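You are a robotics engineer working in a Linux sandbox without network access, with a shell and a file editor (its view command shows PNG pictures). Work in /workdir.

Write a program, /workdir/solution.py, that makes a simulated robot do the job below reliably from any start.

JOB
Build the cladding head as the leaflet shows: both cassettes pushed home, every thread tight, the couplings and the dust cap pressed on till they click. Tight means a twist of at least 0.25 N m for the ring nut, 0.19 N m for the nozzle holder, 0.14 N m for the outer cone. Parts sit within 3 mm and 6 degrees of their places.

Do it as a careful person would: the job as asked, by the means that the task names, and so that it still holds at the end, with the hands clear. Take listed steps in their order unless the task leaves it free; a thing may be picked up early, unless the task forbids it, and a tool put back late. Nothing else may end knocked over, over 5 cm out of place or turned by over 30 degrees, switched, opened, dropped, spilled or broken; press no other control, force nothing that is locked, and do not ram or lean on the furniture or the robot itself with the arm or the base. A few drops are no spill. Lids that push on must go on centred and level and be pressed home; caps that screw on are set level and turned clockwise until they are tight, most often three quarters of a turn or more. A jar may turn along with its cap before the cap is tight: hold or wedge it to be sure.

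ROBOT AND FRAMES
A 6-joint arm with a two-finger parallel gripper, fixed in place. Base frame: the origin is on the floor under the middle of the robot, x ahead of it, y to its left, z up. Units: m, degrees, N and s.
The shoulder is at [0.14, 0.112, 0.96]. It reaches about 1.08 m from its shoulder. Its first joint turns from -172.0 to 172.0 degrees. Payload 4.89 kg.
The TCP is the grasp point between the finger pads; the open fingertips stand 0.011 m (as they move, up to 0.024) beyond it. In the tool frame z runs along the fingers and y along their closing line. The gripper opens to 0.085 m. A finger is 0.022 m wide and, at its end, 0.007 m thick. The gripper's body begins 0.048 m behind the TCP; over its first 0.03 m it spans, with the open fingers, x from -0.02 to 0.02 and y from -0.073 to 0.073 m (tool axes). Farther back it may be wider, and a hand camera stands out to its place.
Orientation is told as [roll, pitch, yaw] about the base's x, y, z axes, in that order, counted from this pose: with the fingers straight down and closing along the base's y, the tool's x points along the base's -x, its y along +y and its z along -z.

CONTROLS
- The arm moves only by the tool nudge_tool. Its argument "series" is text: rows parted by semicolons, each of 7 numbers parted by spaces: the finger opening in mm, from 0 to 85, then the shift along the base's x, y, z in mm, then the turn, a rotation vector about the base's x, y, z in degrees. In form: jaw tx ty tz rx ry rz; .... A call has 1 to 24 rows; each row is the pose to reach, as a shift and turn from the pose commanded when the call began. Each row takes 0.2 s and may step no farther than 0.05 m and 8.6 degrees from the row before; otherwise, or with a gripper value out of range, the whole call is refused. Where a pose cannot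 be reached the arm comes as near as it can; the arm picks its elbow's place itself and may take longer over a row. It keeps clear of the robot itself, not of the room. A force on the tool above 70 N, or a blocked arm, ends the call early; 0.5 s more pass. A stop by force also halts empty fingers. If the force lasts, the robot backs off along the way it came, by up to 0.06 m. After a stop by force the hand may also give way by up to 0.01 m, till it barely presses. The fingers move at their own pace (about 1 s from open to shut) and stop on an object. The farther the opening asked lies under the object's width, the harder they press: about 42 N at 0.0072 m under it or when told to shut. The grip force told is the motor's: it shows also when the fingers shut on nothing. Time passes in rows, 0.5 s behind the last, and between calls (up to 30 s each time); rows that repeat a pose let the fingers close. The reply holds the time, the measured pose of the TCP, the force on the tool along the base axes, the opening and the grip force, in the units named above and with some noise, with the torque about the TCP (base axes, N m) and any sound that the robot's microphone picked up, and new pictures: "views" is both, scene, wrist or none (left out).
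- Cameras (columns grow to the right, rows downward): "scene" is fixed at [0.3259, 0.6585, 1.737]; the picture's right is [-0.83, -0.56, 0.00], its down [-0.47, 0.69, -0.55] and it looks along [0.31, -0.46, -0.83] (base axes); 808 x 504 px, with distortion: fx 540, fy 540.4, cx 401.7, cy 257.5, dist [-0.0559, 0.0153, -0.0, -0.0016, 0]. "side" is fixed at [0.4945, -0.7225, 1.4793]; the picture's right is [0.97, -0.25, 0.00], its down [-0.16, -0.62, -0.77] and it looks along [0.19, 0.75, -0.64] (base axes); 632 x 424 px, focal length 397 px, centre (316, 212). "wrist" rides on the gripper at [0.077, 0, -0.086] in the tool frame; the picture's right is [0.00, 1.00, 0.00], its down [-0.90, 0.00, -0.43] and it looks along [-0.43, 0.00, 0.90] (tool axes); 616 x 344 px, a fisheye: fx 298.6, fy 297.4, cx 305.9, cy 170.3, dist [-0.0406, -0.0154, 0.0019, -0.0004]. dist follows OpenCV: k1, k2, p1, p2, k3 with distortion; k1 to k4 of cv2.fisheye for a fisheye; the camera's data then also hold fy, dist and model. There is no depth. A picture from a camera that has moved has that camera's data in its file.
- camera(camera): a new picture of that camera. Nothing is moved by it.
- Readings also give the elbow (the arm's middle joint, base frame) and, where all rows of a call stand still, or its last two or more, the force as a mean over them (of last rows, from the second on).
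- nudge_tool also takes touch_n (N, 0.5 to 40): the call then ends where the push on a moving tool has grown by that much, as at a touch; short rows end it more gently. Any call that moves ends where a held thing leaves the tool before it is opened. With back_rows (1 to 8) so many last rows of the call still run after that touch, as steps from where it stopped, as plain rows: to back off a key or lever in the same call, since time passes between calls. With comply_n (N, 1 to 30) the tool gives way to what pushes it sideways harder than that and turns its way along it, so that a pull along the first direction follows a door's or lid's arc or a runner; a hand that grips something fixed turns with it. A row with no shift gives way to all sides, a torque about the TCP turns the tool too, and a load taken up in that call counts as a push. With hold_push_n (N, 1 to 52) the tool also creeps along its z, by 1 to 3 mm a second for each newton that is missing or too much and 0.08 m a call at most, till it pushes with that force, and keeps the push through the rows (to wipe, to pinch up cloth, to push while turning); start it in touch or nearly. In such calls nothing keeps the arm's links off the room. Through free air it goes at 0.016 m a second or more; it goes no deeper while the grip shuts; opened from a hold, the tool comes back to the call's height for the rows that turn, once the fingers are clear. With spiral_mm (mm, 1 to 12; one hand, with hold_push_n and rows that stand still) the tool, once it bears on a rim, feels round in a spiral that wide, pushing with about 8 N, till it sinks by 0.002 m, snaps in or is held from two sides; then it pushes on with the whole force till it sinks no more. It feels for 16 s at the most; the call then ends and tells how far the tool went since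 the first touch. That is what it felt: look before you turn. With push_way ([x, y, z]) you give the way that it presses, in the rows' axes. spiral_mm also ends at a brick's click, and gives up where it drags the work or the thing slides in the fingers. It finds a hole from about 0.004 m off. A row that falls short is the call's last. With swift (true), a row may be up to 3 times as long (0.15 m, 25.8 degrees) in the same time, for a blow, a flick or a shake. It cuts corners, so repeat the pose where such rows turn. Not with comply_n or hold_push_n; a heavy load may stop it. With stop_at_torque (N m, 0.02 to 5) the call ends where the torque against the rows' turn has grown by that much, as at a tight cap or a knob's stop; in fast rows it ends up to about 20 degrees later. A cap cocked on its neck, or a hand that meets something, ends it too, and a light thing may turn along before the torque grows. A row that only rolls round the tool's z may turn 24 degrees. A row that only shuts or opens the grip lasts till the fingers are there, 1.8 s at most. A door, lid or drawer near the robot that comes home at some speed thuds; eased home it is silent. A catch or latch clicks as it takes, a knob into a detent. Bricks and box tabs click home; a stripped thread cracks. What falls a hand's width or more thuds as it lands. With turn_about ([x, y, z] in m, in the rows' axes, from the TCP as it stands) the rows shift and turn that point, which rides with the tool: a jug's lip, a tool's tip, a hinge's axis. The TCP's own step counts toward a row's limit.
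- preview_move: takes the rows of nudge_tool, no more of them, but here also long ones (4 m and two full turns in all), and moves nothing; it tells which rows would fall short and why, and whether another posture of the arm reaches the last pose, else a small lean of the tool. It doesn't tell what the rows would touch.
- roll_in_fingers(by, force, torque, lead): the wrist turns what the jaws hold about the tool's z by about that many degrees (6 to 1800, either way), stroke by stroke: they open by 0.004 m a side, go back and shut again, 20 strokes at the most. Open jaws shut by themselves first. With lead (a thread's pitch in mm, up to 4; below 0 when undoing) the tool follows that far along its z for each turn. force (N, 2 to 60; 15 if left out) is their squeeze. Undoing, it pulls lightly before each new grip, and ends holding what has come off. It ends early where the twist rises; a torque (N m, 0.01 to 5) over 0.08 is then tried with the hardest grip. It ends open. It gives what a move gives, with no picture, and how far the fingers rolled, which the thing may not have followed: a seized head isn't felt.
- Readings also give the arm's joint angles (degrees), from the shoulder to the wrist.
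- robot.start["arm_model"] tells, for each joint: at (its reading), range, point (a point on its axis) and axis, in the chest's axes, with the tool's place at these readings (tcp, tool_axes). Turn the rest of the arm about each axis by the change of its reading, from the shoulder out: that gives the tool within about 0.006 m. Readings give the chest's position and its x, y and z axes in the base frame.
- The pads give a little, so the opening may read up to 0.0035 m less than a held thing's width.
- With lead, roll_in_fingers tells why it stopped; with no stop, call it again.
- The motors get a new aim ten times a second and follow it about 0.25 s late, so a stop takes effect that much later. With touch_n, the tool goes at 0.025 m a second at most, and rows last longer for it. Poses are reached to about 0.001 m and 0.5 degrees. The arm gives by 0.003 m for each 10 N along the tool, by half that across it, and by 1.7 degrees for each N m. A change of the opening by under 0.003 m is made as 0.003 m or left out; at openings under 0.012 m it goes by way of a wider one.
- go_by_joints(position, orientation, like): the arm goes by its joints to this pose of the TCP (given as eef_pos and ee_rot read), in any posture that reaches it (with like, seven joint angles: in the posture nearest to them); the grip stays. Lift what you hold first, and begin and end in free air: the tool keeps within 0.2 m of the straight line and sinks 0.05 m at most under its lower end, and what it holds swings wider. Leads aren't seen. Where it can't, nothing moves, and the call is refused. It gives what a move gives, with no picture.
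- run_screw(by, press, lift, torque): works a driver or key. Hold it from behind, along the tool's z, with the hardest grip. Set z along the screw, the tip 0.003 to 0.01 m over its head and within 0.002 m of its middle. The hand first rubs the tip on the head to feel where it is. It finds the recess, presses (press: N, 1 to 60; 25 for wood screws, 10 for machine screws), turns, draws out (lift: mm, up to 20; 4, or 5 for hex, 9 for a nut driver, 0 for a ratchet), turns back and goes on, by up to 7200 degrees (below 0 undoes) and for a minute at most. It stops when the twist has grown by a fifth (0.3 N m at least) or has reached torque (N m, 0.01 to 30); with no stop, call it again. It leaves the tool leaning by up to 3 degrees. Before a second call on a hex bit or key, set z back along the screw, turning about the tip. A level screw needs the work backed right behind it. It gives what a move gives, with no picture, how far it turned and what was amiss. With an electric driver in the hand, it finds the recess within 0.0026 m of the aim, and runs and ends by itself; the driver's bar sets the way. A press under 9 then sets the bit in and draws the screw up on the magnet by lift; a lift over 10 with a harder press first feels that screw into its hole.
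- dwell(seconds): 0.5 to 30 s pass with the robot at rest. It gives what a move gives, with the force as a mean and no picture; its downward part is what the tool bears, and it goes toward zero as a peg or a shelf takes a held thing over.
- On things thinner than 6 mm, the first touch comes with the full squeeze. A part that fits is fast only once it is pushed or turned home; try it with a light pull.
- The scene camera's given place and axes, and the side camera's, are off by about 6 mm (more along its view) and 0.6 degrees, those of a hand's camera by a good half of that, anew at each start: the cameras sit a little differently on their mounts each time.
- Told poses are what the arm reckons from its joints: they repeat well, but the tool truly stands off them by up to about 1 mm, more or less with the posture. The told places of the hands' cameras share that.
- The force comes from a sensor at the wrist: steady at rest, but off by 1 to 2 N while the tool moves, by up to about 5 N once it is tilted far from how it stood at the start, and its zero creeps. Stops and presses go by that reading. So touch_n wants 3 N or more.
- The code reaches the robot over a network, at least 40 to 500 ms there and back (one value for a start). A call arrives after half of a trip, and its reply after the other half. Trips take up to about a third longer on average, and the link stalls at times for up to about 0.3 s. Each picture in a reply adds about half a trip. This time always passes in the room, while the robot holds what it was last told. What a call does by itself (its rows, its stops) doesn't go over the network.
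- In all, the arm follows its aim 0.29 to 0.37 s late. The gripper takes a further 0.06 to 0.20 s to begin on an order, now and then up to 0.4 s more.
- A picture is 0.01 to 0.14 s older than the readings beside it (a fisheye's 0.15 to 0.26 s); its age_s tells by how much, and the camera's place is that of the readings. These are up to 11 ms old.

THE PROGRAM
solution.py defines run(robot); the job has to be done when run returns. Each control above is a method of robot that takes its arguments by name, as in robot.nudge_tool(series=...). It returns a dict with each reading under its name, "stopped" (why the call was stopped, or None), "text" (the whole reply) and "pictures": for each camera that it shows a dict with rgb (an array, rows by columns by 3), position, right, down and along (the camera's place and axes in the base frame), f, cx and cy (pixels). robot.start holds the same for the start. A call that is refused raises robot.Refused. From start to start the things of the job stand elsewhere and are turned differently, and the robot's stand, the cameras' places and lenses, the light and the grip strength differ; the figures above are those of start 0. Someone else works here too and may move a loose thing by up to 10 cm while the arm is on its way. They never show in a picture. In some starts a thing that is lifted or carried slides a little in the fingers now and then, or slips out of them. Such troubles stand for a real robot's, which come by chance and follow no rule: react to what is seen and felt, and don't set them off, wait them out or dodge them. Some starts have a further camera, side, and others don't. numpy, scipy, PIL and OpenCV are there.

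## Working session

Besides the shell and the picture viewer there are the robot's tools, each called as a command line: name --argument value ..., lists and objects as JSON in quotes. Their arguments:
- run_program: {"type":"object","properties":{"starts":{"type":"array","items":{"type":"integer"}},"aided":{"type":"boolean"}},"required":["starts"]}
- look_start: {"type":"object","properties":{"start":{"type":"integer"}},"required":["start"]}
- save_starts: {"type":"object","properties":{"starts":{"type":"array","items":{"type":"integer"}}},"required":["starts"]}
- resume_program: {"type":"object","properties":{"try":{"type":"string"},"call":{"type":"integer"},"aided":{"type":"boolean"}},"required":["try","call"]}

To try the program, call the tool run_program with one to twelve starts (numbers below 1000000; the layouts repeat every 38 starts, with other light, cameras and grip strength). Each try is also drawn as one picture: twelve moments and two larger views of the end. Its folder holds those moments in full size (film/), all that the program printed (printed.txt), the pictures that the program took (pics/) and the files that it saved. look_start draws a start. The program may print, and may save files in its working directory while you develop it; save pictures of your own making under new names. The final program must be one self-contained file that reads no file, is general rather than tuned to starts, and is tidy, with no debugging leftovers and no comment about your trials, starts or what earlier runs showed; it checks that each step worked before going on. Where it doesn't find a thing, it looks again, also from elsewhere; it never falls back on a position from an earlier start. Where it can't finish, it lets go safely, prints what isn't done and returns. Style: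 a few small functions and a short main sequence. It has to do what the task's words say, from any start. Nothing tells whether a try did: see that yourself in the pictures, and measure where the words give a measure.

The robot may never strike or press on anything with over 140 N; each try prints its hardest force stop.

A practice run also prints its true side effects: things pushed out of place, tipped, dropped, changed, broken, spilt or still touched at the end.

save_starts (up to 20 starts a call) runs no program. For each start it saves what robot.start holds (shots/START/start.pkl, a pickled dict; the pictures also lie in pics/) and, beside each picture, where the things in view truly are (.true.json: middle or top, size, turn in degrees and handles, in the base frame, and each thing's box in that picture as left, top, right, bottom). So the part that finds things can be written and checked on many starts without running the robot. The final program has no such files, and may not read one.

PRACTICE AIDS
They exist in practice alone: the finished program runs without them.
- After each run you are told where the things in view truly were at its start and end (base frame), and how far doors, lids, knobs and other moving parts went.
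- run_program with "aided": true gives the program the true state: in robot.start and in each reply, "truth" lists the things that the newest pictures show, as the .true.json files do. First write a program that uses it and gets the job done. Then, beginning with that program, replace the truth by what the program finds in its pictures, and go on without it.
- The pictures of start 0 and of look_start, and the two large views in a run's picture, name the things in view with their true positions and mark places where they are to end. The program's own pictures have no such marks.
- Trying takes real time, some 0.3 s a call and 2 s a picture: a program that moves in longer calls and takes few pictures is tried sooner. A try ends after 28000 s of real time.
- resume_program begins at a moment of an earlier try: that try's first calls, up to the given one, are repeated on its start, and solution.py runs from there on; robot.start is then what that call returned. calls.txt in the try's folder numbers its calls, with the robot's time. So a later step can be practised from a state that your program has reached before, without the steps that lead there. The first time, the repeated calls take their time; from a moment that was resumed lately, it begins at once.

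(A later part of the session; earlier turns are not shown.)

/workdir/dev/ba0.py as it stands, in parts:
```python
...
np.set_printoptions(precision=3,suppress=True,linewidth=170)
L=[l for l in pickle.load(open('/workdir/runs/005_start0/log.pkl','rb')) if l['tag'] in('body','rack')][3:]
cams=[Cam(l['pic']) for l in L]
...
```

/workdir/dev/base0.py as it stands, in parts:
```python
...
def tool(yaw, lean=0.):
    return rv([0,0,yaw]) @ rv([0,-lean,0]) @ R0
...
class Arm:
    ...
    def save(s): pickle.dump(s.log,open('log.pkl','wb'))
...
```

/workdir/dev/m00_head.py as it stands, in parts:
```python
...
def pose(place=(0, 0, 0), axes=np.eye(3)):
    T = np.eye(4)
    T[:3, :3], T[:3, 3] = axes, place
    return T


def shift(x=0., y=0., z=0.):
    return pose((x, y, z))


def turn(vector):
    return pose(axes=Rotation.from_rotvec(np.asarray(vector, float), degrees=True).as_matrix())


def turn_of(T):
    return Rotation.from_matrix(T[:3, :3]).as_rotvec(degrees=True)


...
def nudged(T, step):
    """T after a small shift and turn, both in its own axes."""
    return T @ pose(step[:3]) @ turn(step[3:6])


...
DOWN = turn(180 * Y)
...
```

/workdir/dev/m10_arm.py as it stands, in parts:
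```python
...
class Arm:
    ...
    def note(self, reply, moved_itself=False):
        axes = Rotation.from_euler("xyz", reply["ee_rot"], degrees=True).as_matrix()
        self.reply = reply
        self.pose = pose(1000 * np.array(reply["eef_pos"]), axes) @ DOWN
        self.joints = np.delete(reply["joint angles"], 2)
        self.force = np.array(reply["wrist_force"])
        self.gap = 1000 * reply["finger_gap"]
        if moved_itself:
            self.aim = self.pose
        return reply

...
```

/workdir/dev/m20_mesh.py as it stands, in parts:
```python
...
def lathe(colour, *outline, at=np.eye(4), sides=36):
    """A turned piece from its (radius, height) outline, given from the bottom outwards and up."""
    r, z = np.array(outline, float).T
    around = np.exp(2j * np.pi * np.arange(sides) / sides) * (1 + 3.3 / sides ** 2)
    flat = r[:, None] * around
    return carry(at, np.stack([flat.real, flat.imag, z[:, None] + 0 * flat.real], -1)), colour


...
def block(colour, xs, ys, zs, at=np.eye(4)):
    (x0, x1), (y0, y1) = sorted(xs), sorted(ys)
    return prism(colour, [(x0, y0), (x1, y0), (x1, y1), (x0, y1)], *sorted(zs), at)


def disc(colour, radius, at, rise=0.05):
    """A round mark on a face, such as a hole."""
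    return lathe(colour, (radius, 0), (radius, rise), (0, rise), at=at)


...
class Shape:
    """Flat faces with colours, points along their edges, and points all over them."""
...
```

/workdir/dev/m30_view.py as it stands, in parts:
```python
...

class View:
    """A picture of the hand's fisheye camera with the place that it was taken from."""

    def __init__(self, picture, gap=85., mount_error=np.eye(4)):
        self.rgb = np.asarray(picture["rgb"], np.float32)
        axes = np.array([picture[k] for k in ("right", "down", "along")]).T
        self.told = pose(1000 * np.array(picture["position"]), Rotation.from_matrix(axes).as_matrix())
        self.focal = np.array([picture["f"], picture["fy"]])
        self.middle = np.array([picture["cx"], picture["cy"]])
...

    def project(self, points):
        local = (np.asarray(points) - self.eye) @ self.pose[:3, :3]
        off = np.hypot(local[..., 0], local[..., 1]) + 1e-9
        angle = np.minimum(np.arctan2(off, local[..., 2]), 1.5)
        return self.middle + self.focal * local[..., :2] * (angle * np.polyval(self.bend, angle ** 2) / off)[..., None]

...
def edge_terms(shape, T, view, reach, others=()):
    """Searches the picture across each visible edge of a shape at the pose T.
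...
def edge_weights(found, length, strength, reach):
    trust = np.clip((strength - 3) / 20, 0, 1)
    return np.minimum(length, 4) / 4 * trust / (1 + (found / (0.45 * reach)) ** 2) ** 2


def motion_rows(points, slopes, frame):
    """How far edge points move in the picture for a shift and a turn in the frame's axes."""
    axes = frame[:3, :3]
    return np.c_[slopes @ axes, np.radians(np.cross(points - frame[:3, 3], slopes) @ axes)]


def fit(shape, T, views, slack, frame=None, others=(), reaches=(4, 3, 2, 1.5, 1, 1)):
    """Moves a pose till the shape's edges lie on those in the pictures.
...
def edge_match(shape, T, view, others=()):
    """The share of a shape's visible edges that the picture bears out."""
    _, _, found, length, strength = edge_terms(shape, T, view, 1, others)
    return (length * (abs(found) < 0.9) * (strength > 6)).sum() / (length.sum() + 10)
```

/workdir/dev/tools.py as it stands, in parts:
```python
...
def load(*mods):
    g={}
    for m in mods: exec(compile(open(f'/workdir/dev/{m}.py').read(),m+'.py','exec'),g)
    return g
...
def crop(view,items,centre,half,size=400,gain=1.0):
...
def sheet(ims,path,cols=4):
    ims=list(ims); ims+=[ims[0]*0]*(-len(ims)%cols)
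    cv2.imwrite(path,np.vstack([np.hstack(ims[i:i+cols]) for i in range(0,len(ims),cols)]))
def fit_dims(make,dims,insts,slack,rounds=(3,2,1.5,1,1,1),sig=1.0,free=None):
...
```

```bash
cd /workdir/dev; python3 - <<'EOF'
s=open('m30_view.py').read()
a=s.index('class View:'); b=s.index('    def project(self')
s=s[:a]+'''NOMINAL_MOUNT = shift(77, 0, -86) @ turn(-25.5 * Y) @ turn(90 * Z)


class View:
    """A picture of the hand's fisheye camera with the tool pose and the opening it was taken at."""

    def __init__(self, picture, tool, gap, mount):
        self.rgb = np.asarray(picture["rgb"], np.float32)
        self.focal = np.array([picture["f"], picture["fy"]])
        self.middle = np.array([picture["cx"], picture["cy"]])
        self.bend = np.r_[np.array(picture["dist"])[3::-1], 1]
        self.size = np.array(self.rgb.shape[1::-1])
        self.tool, self.gap = tool, gap
        self.remount(mount)

    def remount(self, mount):
        self.pose = self.tool @ mount
        self.eye = self.pose[:3, 3]

'''+s[b:]
open('m30_view.py','w').write(s)
EOF
cat >> tools.py <<'EOF'
def tool_of(r): return pose(np.array(r['eef_pos'])*1000,Rotation.from_euler('xyz',r['ee_rot'],degrees=True).as_matrix())@DOWN
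def view_of(l,mount): return View(l['pic'],tool_of(l['r']),l['r']['finger_gap']*1000,mount)
EOF
cat > /tmp/g.py <<'EOF'
import sys; sys.path.insert(0,'/workdir/dev')
from tools import *
import inspect
L5=[l for l in pickle.load(open('/workdir/runs/005_start0/log.pkl','rb')) if l['tag']=='body'][3:]
L=pickle.load(open('/workdir/runs/007_start0/log.pkl','rb'))
M=nudged(NOMINAL_MOUNT,np.array([-0.28,-1.02,4.8,-0.052,0.081,0.128]))
V=[view_of(l,M) for l in L5+L[25:31]+L[43:47]]
sh=Shape(block('black',(-38,38),(-82,82),(10,66)),lathe('steel',(0,66),(12,66),(12,108),(0,108)),block('steel',(-8.5,8.5),(-8.5,8.5),(108,128)),
      lathe('steel',(0,128),(7.8,128),(7.8,167),(6.8,168),(0,168)),
      block('black',(-38.05,-38),(-20.4,20.4),(18.8,31.2)),block('black',(-38.05,-38),(-20.4,20.4),(42.8,55.2)),
      *[p for x,y in ((20,62),(-20,62),(0,-62)) for p in (disc('red',11.55,shift(x,y,66),0.2),disc('black',4.75,shift(x,y,66),0.25))],spacing=2.5)
T=shift(825.5,150.1,740)
for reach in (3,2,1.5,1,1):
    H=np.diag([.01]*6+[.01,.01,.01,10,10,.01]); b=np.zeros(12)
    for v in V:
        v.remount(M); P,g,f,l,st=edge_terms(sh,T,v,reach)
        J=np.c_[-motion_rows(P,g,v.pose),motion_rows(P,g,T)]; W=J.T*edge_weights(f,l,st,reach*1.5); H+=W@J; b+=W@f
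    x=np.linalg.solve(H,b); M=nudged(M,x[:6]); T=nudged(T,x[6:])
E=inv(NOMINAL_MOUNT)@M; print(E[:3,3],turn_of(E),T[:3,3],turn_of(T),np.sqrt(np.diag(inv(H)))*.5)
for v in V:
    v.remount(M); T2=fit(sh,T,[v],np.array([2,2,2,.01,.01,.01]),reaches=(1.5,1)); print(v.tool[:3,3],T2[:3,3]-T[:3,3],round(edge_match(sh,T,v),2))
np.save('/workdir/dev/M0.npy',M)
def tip(g): return 24.4-57.2+np.sqrt(57.2**2-(g/2-6)**2)
out=[]
for ls in ([L[0],L[7],L[9],L[13],L[19],L[35]],[L[2]],[L[4]]):
    g=ls[0]['r']['finger_gap']*1000; vs=[View(l['pic'],np.eye(4),g,M) for l in ls]
    def pads(x=11,h=g/2,h2=g/2+1,o=g/2+7,z0=tip(g)-37.5,z1=tip(g)-3): return Shape(*[b for s in (1,-1) for b in (block('a',(-x,x),(s*h,s*h2),(z0,z1)),block('a',(-x,x),(s*h2,s*o),(z0,z1)))])
    dims={k:float(p.default) for k,p in inspect.signature(pads).parameters.items()}
    print(g/2,tip(g)); ins=[[np.eye(4),vs]]; dims,s2=fit_dims(pads,dims,ins,np.array([.3,.3,.01,.01,.01,.01]),rounds=(2,1.5,1,1)); print(ins[0][0][:3,3])
    out.append(crop(vs[0],[(s2,ins[0][0])],np.zeros(3),70,800,1.5)[200:500])
sheet(out,'/workdir/v/a.png',1)
EOF
time python3 /tmp/g.py
```

```text
[-0.27 -0.53  4.59] [0.05 0.05 0.03] [825.35 150.16 740.22] [-0.01 -0.08  0.01] [0.05 0.04 0.03 0.01 0.01 0.01 0.02 0.01 0.03 0.01 0.01 0.01]
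[819.9 119.8 939.1] [-0.03  0.05 -0.34] 0.84
[836.7 132.9 960.2] [-0.01 -0.01 -0.15] 0.73
[819.9  74.5 921.5] [ 0.08  0.33 -0.27] 0.89
[827.  150.6 942.5] [-0.01  0.06  0.09] 0.79
[789.8 179.8 935.9] [-0.09 -0.06 -0.17] 0.81
[819.5 179.6 939.9] [-0.22 -0.24 -0.25] 0.84
[837.  167.2 960.6] [ 0.08  0.08 -0.21] 0.78
[819.9 226.  920.8] [-0.01 -0.1  -0.3 ] 0.84
[758.3 150.1 872. ] [ 0.31 -0.22 -0.26] 0.92
[758.4 121.8 866.8] [ 0.29 -0.    0.01] 0.9
[758.2 178.7 867. ] [0.08 0.14 0.  ] 0.92
[741.9 150.5 853.8] [ 0.43  0.13 -0.4 ] 0.76
[673.8  95.6 803.1] [ 0.61  0.03 -0.1 ] 0.8
[686.1 133.7 803.3] [0.09 0.05 0.06] 0.74
[711.4 114.3 822.1] [ 0.84  0.35 -0.5 ] 0.81
[697.4 276.3 805.9] [ 0.6  -0.64 -0.01] 0.76
[718.8 278.1 807. ] [-0.04 -0.25  0.01] 0.55
[720.5 248.1 827.6] [ 0.63 -0.24 -0.29] 0.43
[907.5 202.3 832.4] [-0.28 -0.33 -0.43] 0.75
[907.2 144.1 832.2] [-0.16  0.02 -0.11] 0.62
[843.5   6.1 815.4] [-0.06  0.38 -0.03] 0.87
[827.2  12.5 815.5] [-0.19  0.46 -0.1 ] 0.72
42.6 11.157706946563984
x=10.97 h=42.69 h2=44.10 o=49.18 z0=-26.62 z1=8.22?
[-0.    0.06 -0.  ]
27.650000000000002 20.144475632496352
x=10.94 h=27.66 h2=29.13 o=34.27 z0=-17.54? z1=17.09?
[-0.02  0.03 -0.  ]
12.6 24.01795490863781
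x=10.90 h=12.67 h2=14.16 o=19.32 z0=-13.66? z1=21.16?
[ 0.01 -0.   -0.  ]
real	0m1.962s
user	0m2.713s
sys	0m0.251s
```

View /workdir/v/a.png

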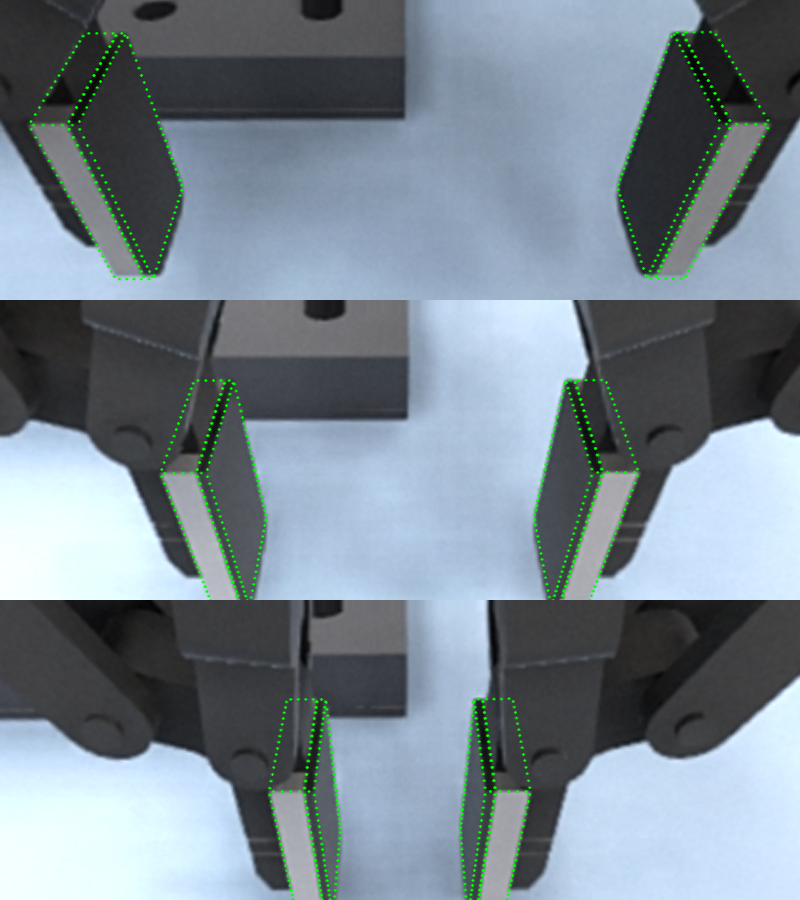

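```bash
cd /workdir; ls; ls dev; cat dev/m00_head.py dev/m10_arm.py
```

```text
dev
pics
runs
shots
solution.py
start0
v
M0.npy
ba0.py
base0.py
m00_head.py
m10_arm.py
m20_mesh.py
m30_view.py
tools.py
x1.py
x_common.py
"""Builds the cladding head in the order of its leaflet.

Lengths are in millimetres, angles in degrees, poses are 4x4 matrices in the base frame.
"""
import itertools

import cv2
import numpy as np
from numpy.linalg import inv, norm
from scipy.ndimage import gaussian_filter1d
from scipy.spatial.transform import Rotation

X, Y, Z = np.eye(3)


class Trouble(Exception):
    """A step did not work out."""


# ---------------------------------------------------------------- geometry

def unit(v):
    v = np.asarray(v, float)
    return v / (norm(v, axis=-1, keepdims=True) + 1e-12)


def pose(place=(0, 0, 0), axes=np.eye(3)):
    T = np.eye(4)
    T[:3, :3], T[:3, 3] = axes, place
    return T


def shift(x=0., y=0., z=0.):
    return pose((x, y, z))


def turn(vector):
    return pose(axes=Rotation.from_rotvec(np.asarray(vector, float), degrees=True).as_matrix())


def turn_of(T):
    return Rotation.from_matrix(T[:3, :3]).as_rotvec(degrees=True)


def carry(T, points):
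    return np.asarray(points) @ T[:3, :3].T + T[:3, 3]


def nudged(T, step):
    """T after a small shift and turn, both in its own axes."""
    return T @ pose(step[:3]) @ turn(step[3:6])


def between(A, B, share):
    """The pose at this share of the straight way from A to B."""
    T = turn(share * turn_of(B @ inv(A))) @ A
    T[:3, 3] = A[:3, 3] + share * (B[:3, 3] - A[:3, 3])
    return T


def angle_between(a, b):
    return np.degrees(np.arccos(np.clip(unit(a) @ unit(b), -1, 1)))


def heading_of(v):
    return np.degrees(np.arctan2(v[1], v[0]))


def wrapped(angle, period=360):
    return (angle + period / 2) % period - period / 2


DOWN = turn(180 * Y)


def tool_at(place, heading, lean=0.):
    """Tool pose with the fingers down, then leaning towards the heading, the camera behind them."""
    return pose(place) @ turn(heading * Z) @ turn(-lean * Y) @ DOWN


# ---------------------------------------------------------------- kinematics

SHOULDER = np.array([60., 0, 960])
UPPER_ARM, FOREARM, SIDESTEP, WRIST_LINK, HAND_LINK = 425., 392., 134., 100., 242.
JOINT_RANGE = np.array([[-165, 165], [-90, 107], [14, 158], [-60, 267], [22, 158], [-171, 171]])


def arm_frames(q):
    """The tool's pose and the arm's corner points at the six joint angles."""
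    out, side = turn(q[0] * Z)[:3, :2].T

    def ray(angle):
        return out * np.sin(np.radians(angle)) + Z * np.cos(np.radians(angle))

    pitch = q[1] + q[2] - q[3]
    elbow = SHOULDER + UPPER_ARM * ray(q[1])
    fore = elbow + FOREARM * ray(q[1] + q[2])
    wrist = fore + SIDESTEP * side
    knuckle = wrist + WRIST_LINK * ray(pitch + 90)
    T = turn(q[0] * Z) @ turn(pitch * Y) @ turn((90 - q[4]) * X) @ DOWN @ turn(q[5] * Z)
    T[:3, 3] = knuckle + HAND_LINK * T[:3, 2]
    return T, np.array([elbow, fore, wrist, knuckle])


def joints_for(T, spare=0.):
    """Joint angles for a tool pose, elbow up; None if it is out of reach or near a joint's end."""
    x_axis, z_axis = T[:3, 0], T[:3, 2]
    knuckle = T[:3, 3] - HAND_LINK * z_axis - SHOULDER
    span = np.hypot(*knuckle[:2])
    if span < 2 * SIDESTEP:
        return None
    base = np.arctan2(knuckle[1], knuckle[0]) - np.arcsin(SIDESTEP / span)
    out, side = np.array([np.cos(base), np.sin(base), 0]), np.array([-np.sin(base), np.cos(base), 0])
    link = unit(np.cross(z_axis, side))
    wrist = knuckle - WRIST_LINK * link
    r, z = wrist @ out, wrist[2]
    bend = (r * r + z * z - UPPER_ARM ** 2 - FOREARM ** 2) / (2 * UPPER_ARM * FOREARM)
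    if abs(bend) >= 1:
        return None
    elbow = np.arccos(bend)
    upper = np.arctan2(r, z) - np.arctan2(FOREARM * np.sin(elbow), UPPER_ARM + FOREARM * bend)
    pitch = np.arctan2(-link[2], link @ out)
    roll = np.arctan2(x_axis @ np.cross(link, z_axis), -x_axis @ link)
    q = np.degrees([base, upper, elbow, upper + elbow - pitch, np.arccos(z_axis @ side), roll])
    inside = (q > JOINT_RANGE[:, 0] + spare) & (q < JOINT_RANGE[:, 1] - spare)
    return q if inside.all() else None


# ---------------------------------------------------------------- moving the arm

class Arm:
    """Sends rows to the robot and keeps its last readings."""

    def __init__(self, robot):
        self.robot, self.jaw = robot, 85.
        self.note(robot.start, moved_itself=True)

    def note(self, reply, moved_itself=False):
        axes = Rotation.from_euler("xyz", reply["ee_rot"], degrees=True).as_matrix()
        self.reply = reply
        self.pose = pose(1000 * np.array(reply["eef_pos"]), axes) @ DOWN
        self.joints = np.delete(reply["joint angles"], 2)
        self.force = np.array(reply["wrist_force"])
        self.gap = 1000 * reply["finger_gap"]
        if moved_itself:
            self.aim = self.pose
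        return reply

    def follow(self, poses, jaw=None, views="none", **options):
        """Runs through the poses; True unless something stopped the arm on the way."""
        self.jaw = self.jaw if jaw is None else float(np.clip(jaw, 0, 85))
        poses = list(poses)
        while poses:
            steps = [np.r_[T[:3, 3] - self.aim[:3, 3], turn_of(T @ inv(self.aim))] for T in poses[:24]]
            count = 1
            while count < len(steps) and norm(steps[count][3:] - steps[count - 1][3:]) < 8.5:
                count += 1
            rows = "; ".join(" ".join(f"{v:.3f}" for v in (self.jaw, *step)) for step in steps[:count])
            self.aim, poses = poses[count - 1], poses[count:]
            reply = self.robot.nudge_tool(series=rows, views="none" if poses else views, **options)
            cut_short = bool(reply["stopped"]) or "out of reach" in reply["text"]
            self.note(reply, cut_short or "hold_push_n" in options or "comply_n" in options)
            if cut_short:
                return False
        return True

    def line(self, goal, step=40., rest=0, **options):
        """Goes straight to the goal, by rows of at most this many millimetres."""
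        far = max(norm(goal[:3, 3] - self.aim[:3, 3]) / step, norm(turn_of(goal @ inv(self.aim))) / 8)
        shares = np.linspace(0, 1, int(np.ceil(far)) + 1)[1:] if far else [1.]
        return self.follow([between(self.aim, goal, s) for s in shares] + [goal] * rest, **options)

    def sweep(self, stations, rest=0, **options):
        """Goes through the joint postures, evenly in the joints."""
        return self.follow(swept_poses(stations) + [arm_frames(stations[-1])[0]] * rest, **options)

    def set_jaw(self, jaw, rest=1, **options):
        return self.follow([self.aim] * rest, jaw, **options)

    def rest(self, seconds=0.5):
        return self.note(self.robot.dwell(seconds=seconds))


def swept_poses(stations):
    """Tool poses along the joint postures, no farther apart than a row may be."""
    poses = []
    for a, b in zip(stations, stations[1:]):
        for count in itertools.count(max(1, int(np.abs(b - a).max() / 8))):
            leg = [arm_frames(a + s * (b - a))[0] for s in np.linspace(0, 1, count + 1)]
            if all(norm(B[:3, 3] - A[:3, 3]) < 44 and norm(turn_of(B @ inv(A))) < 7.6
                   for A, B in zip(leg, leg[1:])):
                break
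        poses += leg[1:]
    return poses
```

```bash
cd /workdir; cat dev/m20_mesh.py dev/m30_view.py; cat dev/tools.py dev/x_common.py dev/x1.py
```

```text
# ---------------------------------------------------------------- meshes

def lathe(colour, *outline, at=np.eye(4), sides=36):
    """A turned piece from its (radius, height) outline, given from the bottom outwards and up."""
    r, z = np.array(outline, float).T
    around = np.exp(2j * np.pi * np.arange(sides) / sides) * (1 + 3.3 / sides ** 2)
    flat = r[:, None] * around
    return carry(at, np.stack([flat.real, flat.imag, z[:, None] + 0 * flat.real], -1)), colour


def prism(colour, corners, low, high, at=np.eye(4)):
    """An upright piece over a convex anticlockwise polygon."""
    rim = np.array(corners, float)
    hub = 0 * rim + rim.mean(0)
    rings = [np.c_[ring, np.full(len(rim), z)] for ring, z in ((hub, low), (rim, low), (rim, high), (hub, high))]
    return carry(at, rings), colour


def block(colour, xs, ys, zs, at=np.eye(4)):
    (x0, x1), (y0, y1) = sorted(xs), sorted(ys)
    return prism(colour, [(x0, y0), (x1, y0), (x1, y1), (x0, y1)], *sorted(zs), at)


def disc(colour, radius, at, rise=0.05):
    """A round mark on a face, such as a hole."""
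    return lathe(colour, (radius, 0), (radius, rise), (0, rise), at=at)


def ring(colour, bore, radius, height):
    return lathe(colour, (bore, 0), (radius, 0), (radius, height), (bore, height), (bore, 0))


class Shape:
    """Flat faces with colours, points along their edges, and points all over them."""

    def __init__(self, *pieces, spacing=1.5):
        faces, colours, edges = [], [], []
        for grid, colour in pieces:
            beside = np.roll(grid, -1, 1)
            quads = np.stack([grid[:-1], beside[:-1], beside[1:], grid[1:]], 2)
            normals = face_normals(quads)
            rims = np.stack([grid[:-1], beside[:-1], normals, np.roll(normals, 1, 0)], 2)
            seams = np.stack([grid[:-1], grid[1:], normals, np.roll(normals, 1, 1)], 2)
            edges += [rims[0 if np.allclose(grid[0], grid[-1]) else 1:].reshape(-1, 4, 3), seams.reshape(-1, 4, 3)]
            faces.append(quads.reshape(-1, 4, 3))
            colours += [colour] * len(faces[-1])
        self.faces, self.colours = np.concatenate(faces), np.array(colours)
        self.normals = face_normals(self.faces)
        self.sample_edges(np.concatenate(edges), spacing)
        self.skin = skin_points(self.faces, 2 * spacing)
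        corners = self.faces.reshape(-1, 3)
        self.centre = (corners.min(0) + corners.max(0)) / 2
        self.radius = norm(corners - self.centre, axis=1).max()

    def sample_edges(self, edges, spacing):
        length = norm(edges[:, 1] - edges[:, 0], axis=1)
        fold = (edges[:, 2] * edges[:, 3]).sum(1)
        counts = np.where((length > 0.3) & (fold < 0.9999), np.ceil(length / spacing), 0).astype(int)
        which = np.repeat(np.arange(len(edges)), counts)
        share = (np.concatenate([np.arange(n) for n in counts]) + 0.5) / counts[which]
        along = (edges[:, 1] - edges[:, 0])[which]
        self.edge_points = edges[which, 0] + share[:, None] * along
        self.edge_steps = along / counts[which, None]
        self.edge_normals, self.edge_sharp = edges[which, 2:], fold[which] < 0.5

    def fronts(self, eye):
        return ((eye - self.faces[:, 0]) * self.normals).sum(1) > 0

    def hides(self, eye, points):
        """Which of the points lie behind this shape, seen from the eye (all in its own frame)."""
        front = self.fronts(eye)
        quads, normals = self.faces[front] - eye, self.normals[front]
        rays = points - eye
        rays = (rays - 0.8 * unit(rays)).astype(np.float32)
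        hit = rays @ normals.T.astype(np.float32) < (quads[:, 0] * normals).sum(1)
        for corner in range(4):
            hit &= rays @ np.cross(quads[:, corner - 1], quads[:, corner]).T.astype(np.float32) <= 0
        return hit.any(1)

    def outline(self, eye):
        """Numbers of the edge points that show from the eye."""
        facing = np.einsum("nk,njk->nj", unit(eye - self.edge_points), self.edge_normals)
        shown = np.flatnonzero((facing.prod(1) < 0) | (self.edge_sharp & (facing.min(1) > 0)))
        return shown[~self.hides(eye, self.edge_points[shown])]


def face_normals(quads):
    return unit(np.cross(quads[..., 2, :] - quads[..., 0, :], quads[..., 3, :] - quads[..., 1, :]))


def skin_points(faces, spacing):
    points = []
    for a, b, c, d in faces:
        u, v = (np.linspace(0, 1, int(max(norm(p - q), norm(r - s)) / spacing) + 2)[:, None]
                for p, q, r, s in ((a, b, c, d), (a, d, b, c)))
        points.append(((a + u * (b - a)) * (1 - v[:, None]) + (d + u * (c - d)) * v[:, None]).reshape(-1, 3))
    points = np.concatenate(points)
    return points[np.unique(np.round(points / spacing * 1.3), axis=0, return_index=True)[1]]


# ---------------------------------------------------------------- pictures

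NOMINAL_MOUNT = shift(77, 0, -86) @ turn(-25.5 * Y) @ turn(90 * Z)


class View:
    """A picture of the hand's fisheye camera with the tool pose and the opening it was taken at."""

    def __init__(self, picture, tool, gap, mount):
        self.rgb = np.asarray(picture["rgb"], np.float32)
        self.focal = np.array([picture["f"], picture["fy"]])
        self.middle = np.array([picture["cx"], picture["cy"]])
        self.bend = np.r_[np.array(picture["dist"])[3::-1], 1]
        self.size = np.array(self.rgb.shape[1::-1])
        self.tool, self.gap = tool, gap
        self.remount(mount)

    def remount(self, mount):
        self.pose = self.tool @ mount
        self.eye = self.pose[:3, 3]

    def project(self, points):
        local = (np.asarray(points) - self.eye) @ self.pose[:3, :3]
        off = np.hypot(local[..., 0], local[..., 1]) + 1e-9
        angle = np.minimum(np.arctan2(off, local[..., 2]), 1.5)
        return self.middle + self.focal * local[..., :2] * (angle * np.polyval(self.bend, angle ** 2) / off)[..., None]

    def rays(self, pixels):
        flat = (np.asarray(pixels) - self.middle) / self.focal
        angle = off = norm(flat, axis=-1, keepdims=True) + 1e-9
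        for _ in range(6):
            angle = off / np.polyval(self.bend, angle ** 2)
        return np.concatenate([flat / off * np.sin(angle), np.cos(angle)], -1) @ self.pose[:3, :3].T

    def on_level(self, pixels, height):
        rays = self.rays(pixels)
        return self.eye + rays * (height - self.eye[2]) / np.minimum(rays[..., 2:], -1e-3)

    def shows(self, pixels, border=4):
        inside = ((pixels > border) & (pixels < self.size - 1 - border)).all(-1)
        return inside & (norm(pixels - self.middle, axis=-1) < self.size[0] / 2 - 12 - border)


def sample(image, pixels, how=cv2.INTER_CUBIC):
    return cv2.remap(image, pixels.astype(np.float32), None, how, borderMode=cv2.BORDER_REPLICATE)


def edge_terms(shape, T, view, reach, others=()):
    """Searches the picture across each visible edge of a shape at the pose T.

    Gives, for each edge point: its place, the pixels that it moves across the edge for each
    millimetre, the pixels from it to the edge in the picture, its length and that edge's strength.
    """
    shown = shape.outline(carry(inv(T), view.eye))
    points = carry(T, shape.edge_points[shown])
    keep = view.shows(view.project(points))
    for other, place in others:
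        back = inv(place)
        keep[keep] = ~other.hides(carry(back, view.eye), carry(back, points[keep]))
    shown, points = shown[keep], points[keep]
    if not len(points):
        return np.zeros((0, 3)), np.zeros((0, 3)), *np.zeros((3, 0))
    pixels = view.project(points)
    slopes = np.stack([view.project(points + 0.05 * axis) - pixels for axis in (X, Y, Z)], -1) / 0.05
    along = np.einsum("njk,nk->nj", slopes, shape.edge_steps[shown] @ T[:3, :3].T)
    across = unit(along[:, ::-1] * (1, -1))
    offsets = np.arange(-np.ceil(2 * reach) - 2, np.ceil(2 * reach) + 2.1, 0.5)
    lines = pixels[:, None] + offsets[:, None] * across[:, None]
    profile = sum(sample(view.rgb, lines + s * unit(along)[:, None]) for s in (-0.8, 0.8)) / 2
    strength = 2 * norm(gaussian_filter1d(profile, 1.2, axis=1, order=1), axis=-1)
    peak = (strength[:, 1:-1] >= strength[:, :-2]) & (strength[:, 1:-1] >= strength[:, 2:])
    best = 1 + np.argmax(peak * np.sqrt(strength[:, 1:-1]) * np.exp(-0.5 * (offsets[1:-1] / reach) ** 2), axis=1)
    before, top, after = (strength[np.arange(len(best)), best + k] for k in (-1, 0, 1))
    found = offsets[best] + 0.25 * np.clip((after - before) / (2 * top - before - after + 1e-6), -1, 1)
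    return points, np.einsum("nj,njk->nk", across, slopes), found, norm(along, axis=1), top


def edge_weights(found, length, strength, reach):
    trust = np.clip((strength - 3) / 20, 0, 1)
    return np.minimum(length, 4) / 4 * trust / (1 + (found / (0.45 * reach)) ** 2) ** 2


def motion_rows(points, slopes, frame):
    """How far edge points move in the picture for a shift and a turn in the frame's axes."""
    axes = frame[:3, :3]
    return np.c_[slopes @ axes, np.radians(np.cross(points - frame[:3, 3], slopes) @ axes)]


def fit(shape, T, views, slack, frame=None, others=(), reaches=(4, 3, 2, 1.5, 1, 1)):
    """Moves a pose till the shape's edges lie on those in the pictures.

    slack tells how far it is likely to be off along and about the axes of the frame.
    """
    frame = pose(carry(T, shape.centre)) if frame is None else frame
    firmness = np.diag(1 / np.maximum(slack, 1e-3) ** 2)
    inner, step = inv(frame) @ T, np.zeros(6)
    for reach in reaches:
        moved = nudged(frame, step)
        points, slopes, found, length, strength = map(np.concatenate, zip(
            *(edge_terms(shape, moved @ inner, view, reach, others) for view in views)))
        rows = motion_rows(points, slopes, pose(moved[:3, 3], frame[:3, :3]))
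        change = np.zeros(6)
        for width in (2, 1.4, 1):
            weighted = rows.T * edge_weights(found - rows @ change, length, strength, width * reach)
            change = np.linalg.solve(weighted @ rows + firmness, weighted @ found - firmness @ step)
        step += change
    return nudged(frame, step) @ inner


def edge_match(shape, T, view, others=()):
    """The share of a shape's visible edges that the picture bears out."""
    _, _, found, length, strength = edge_terms(shape, T, view, 1, others)
    return (length * (abs(found) < 0.9) * (strength > 6)).sum() / (length.sum() + 10)
import pickle,sys,time,json,glob
def load(*mods):
    g={}
    for m in mods: exec(compile(open(f'/workdir/dev/{m}.py').read(),m+'.py','exec'),g)
    return g
globals().update({k:v for k,v in load('m00_head','m20_mesh','m30_view').items() if not k.startswith('__')})
from scipy.spatial import cKDTree
np.set_printoptions(precision=2,suppress=True,linewidth=190)
def crop(view,items,centre,half,size=400,gain=1.0):
    "upright close-up with the edges of items [(shape,T)] drawn in"
    d=unit(centre-view.eye); r=unit(np.cross(d,view.pose[:3,1])); u=np.cross(r,d)
    g=np.linspace(-half,half,size); A,B=np.meshgrid(g,-g)
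    im=np.clip(sample(view.rgb,view.project(centre+A[...,None]*r+B[...,None]*u))*gain,0,255).astype(np.uint8)[...,::-1].copy()
    for k,(sh,T) in enumerate(items):
        P=carry(T,sh.edge_points[sh.outline(carry(inv(T),view.eye))])-view.eye
        P=P[P@d>1]; P=P*(norm(centre-view.eye)/(P@d))[:,None]
        for x,y in zip(P@r,P@u): cv2.circle(im,(int(round(((x+half)/(2*half)*(size-1))*4)),int(round(((half-y)/(2*half)*(size-1))*4))),3,[(0,255,0),(255,0,255),(0,255,255)][k%3],-1,cv2.LINE_AA,2)
    return im
def sheet(ims,path,cols=4):
    ims=list(ims); ims+=[ims[0]*0]*(-len(ims)%cols)
    cv2.imwrite(path,np.vstack([np.hstack(ims[i:i+cols]) for i in range(0,len(ims),cols)]))
def fit_dims(make,dims,insts,slack,rounds=(3,2,1.5,1,1,1),sig=1.0,free=None):
    "insts: [[T,views]]; refines dims and poses together"
    names=list(free or dims); d0=dict(dims); dims=dict(dims); nd=len(names); steps=np.zeros((len(insts),6))
    for reach in rounds:
        sh=make(**dims); alts=[make(**{**dims,n:dims[n]+0.1}) for n in names]
        N=nd+6*len(insts); H=np.zeros((N,N)); b=np.zeros(N)
        H[:nd,:nd]+=np.eye(nd)/sig**2; b[:nd]-=np.array([dims[n]-d0[n] for n in names])/sig**2
        for i,(T,views) in enumerate(insts):
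            s=slice(nd+6*i,nd+6*i+6); F=1/np.maximum(slack,1e-3)**2; H[s,s]+=np.diag(F); b[s]-=F*steps[i]
            for v in views:
                P,g,f,l,st=edge_terms(sh,T,v,reach)
                if not len(P): continue
                J=np.zeros((len(P),N)); J[:,s]=motion_rows(P,g,pose(carry(T,sh.centre)))
                own=carry(inv(T),P); i0=cKDTree(sh.edge_points).query(own)[1]; key=np.c_[own,3*sh.edge_normals[i0].reshape(-1,6)]
                for k,a in enumerate(alts):
                    j=cKDTree(np.c_[a.edge_points,3*a.edge_normals.reshape(-1,6)]).query(key)[1]
                    J[:,k]=np.clip((((a.edge_points[j]-own)@T[:3,:3].T)*g).sum(1)/0.1,-8,8)
                W=J.T*edge_weights(f,l,st,reach*1.5); H+=W@J; b+=W@f
        x=np.linalg.solve(H,b)
        for k,n in enumerate(names): dims[n]+=x[k]
        for i,ins in enumerate(insts):
            F=pose(carry(ins[0],sh.centre)); ins[0]=nudged(F,x[nd+6*i:nd+6*i+6])@inv(F)@ins[0]; steps[i]+=x[nd+6*i:nd+6*i+6]
    sd=np.sqrt(np.diag(inv(H)))
    print(' '.join(f'{n}={dims[n]:.2f}'+('?' if sd[k]>0.25 else '') for k,n in enumerate(names)))
    return dims,make(**dims)
def tool_of(r): return pose(np.array(r['eef_pos'])*1000,Rotation.from_euler('xyz',r['ee_rot'],degrees=True).as_matrix())@DOWN
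def view_of(l,mount): return View(l['pic'],tool_of(l['r']),l['r']['finger_gap']*1000,mount)

import pickle, time
LOG = []
np.set_printoptions(precision=2, suppress=True, linewidth=170)
def keep(arm, tag='', **kw):
    r = arm.reply
    LOG.append(dict(tag=tag, pic=r['pictures']['wrist'], r={k: v for k, v in r.items() if k != 'pictures'}, **kw))
def dump(): pickle.dump(LOG, open('log.pkl', 'wb'))
def gaze(target, heading, elev, dist):
    T = tool_at((0, 0, 0), heading, 64.5 - elev)
    T[:3, 3] = np.array(target) - T[:3, :3] @ (np.array([77, 0, -86.]) + dist * np.array([-0.431, 0, 0.902]))
    return T
def run(robot):
    a = Arm(robot); t0=time.time()
    def go(T, **kw):
        q = joints_for(T)
        if q is None: return False
        st=[joints_for(a.aim)]
        for P in (a.aim, T):
            H=P.copy(); H[2,3]=max(H[2,3],930); h=joints_for(H)
            if h is None: return False
            st.append(h)
        return a.sweep(st+[q], **kw)
    go(tool_at((720,-270,790),0))
    for i in range(3): print('settle', a.pose[:3,3], a.reply['clock']); a.rest()
    for j in (85,70,55,40,25,12,0):
        a.line(tool_at((720,-270,772),0), jaw=j, rest=3, views='wrist'); keep(a,'jaw')
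        a.line(tool_at((720,-270,745),0), step=3, touch_n=4)
        print(j, a.gap, a.pose[:3,3], a.force, a.reply['stopped']); a.rest(); print('   ', a.pose[:3,3], a.force)
        p=a.pose[:3,3].copy(); a.aim=a.pose; a.line(shift(z=10)@a.aim, rest=2); print('   up10', a.pose[:3,3]-p)
    print(a.reply['text'])
    a.line(tool_at((720,-270,900),0), jaw=85)
    things=dict(red=(672,-369,748),cap=(620,-245,747),jet=(638,-178,764),green=(588,-155,748),window=(652,-73,747),blue=(630,-19,748),jet2=(707,8,764),
        lens=(700,108,747),holder=(714,248,752),spacer=(650,216,745),insul=(611,493,745),diff=(795,409,745),carrier=(822,566,755),jacket=(884,306,751),nut=(908,173,747),inner=(844,32,758),outer=(871,-19,755))
    views=dict(red=[(0,28),(66,30),(66,75)],cap=[(0,28),(90,30),(0,70)],jet=[(0,26),(60,30),(-60,65)],green=[(-4,30),(-4,70),(86,50)],window=[(0,30),(90,30),(0,75)],blue=[(96,30),(96,70)],jet2=[(0,28)],
        lens=[(27,32),(-63,32),(27,75)],holder=[(-60,28),(-100,30),(0,70)],spacer=[(0,28),(0,70)],insul=[(0,28),(90,30),(30,70)],diff=[(0,28),(30,65)],carrier=[(-4,28),(41,28),(86,30),(30,62),(0,45)],jacket=[(-90,35),(-30,60)],nut=[(-90,50),(90,50)],inner=[(90,35),(50,35)],outer=[(0,30),(60,32),(90,60),(20,62)])
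    for n,c in things.items():
        for h,e in views[n]:
            T=gaze(c,h,e,(165 if e<55 else 180)+(30 if n=='nut' else 0))
            if go(T,rest=3,views='wrist'): keep(a,n)
            else: print('skip',n,h,e,a.reply['stopped'])
    dump(); print('real',time.time()-t0, a.reply['clock'])
```

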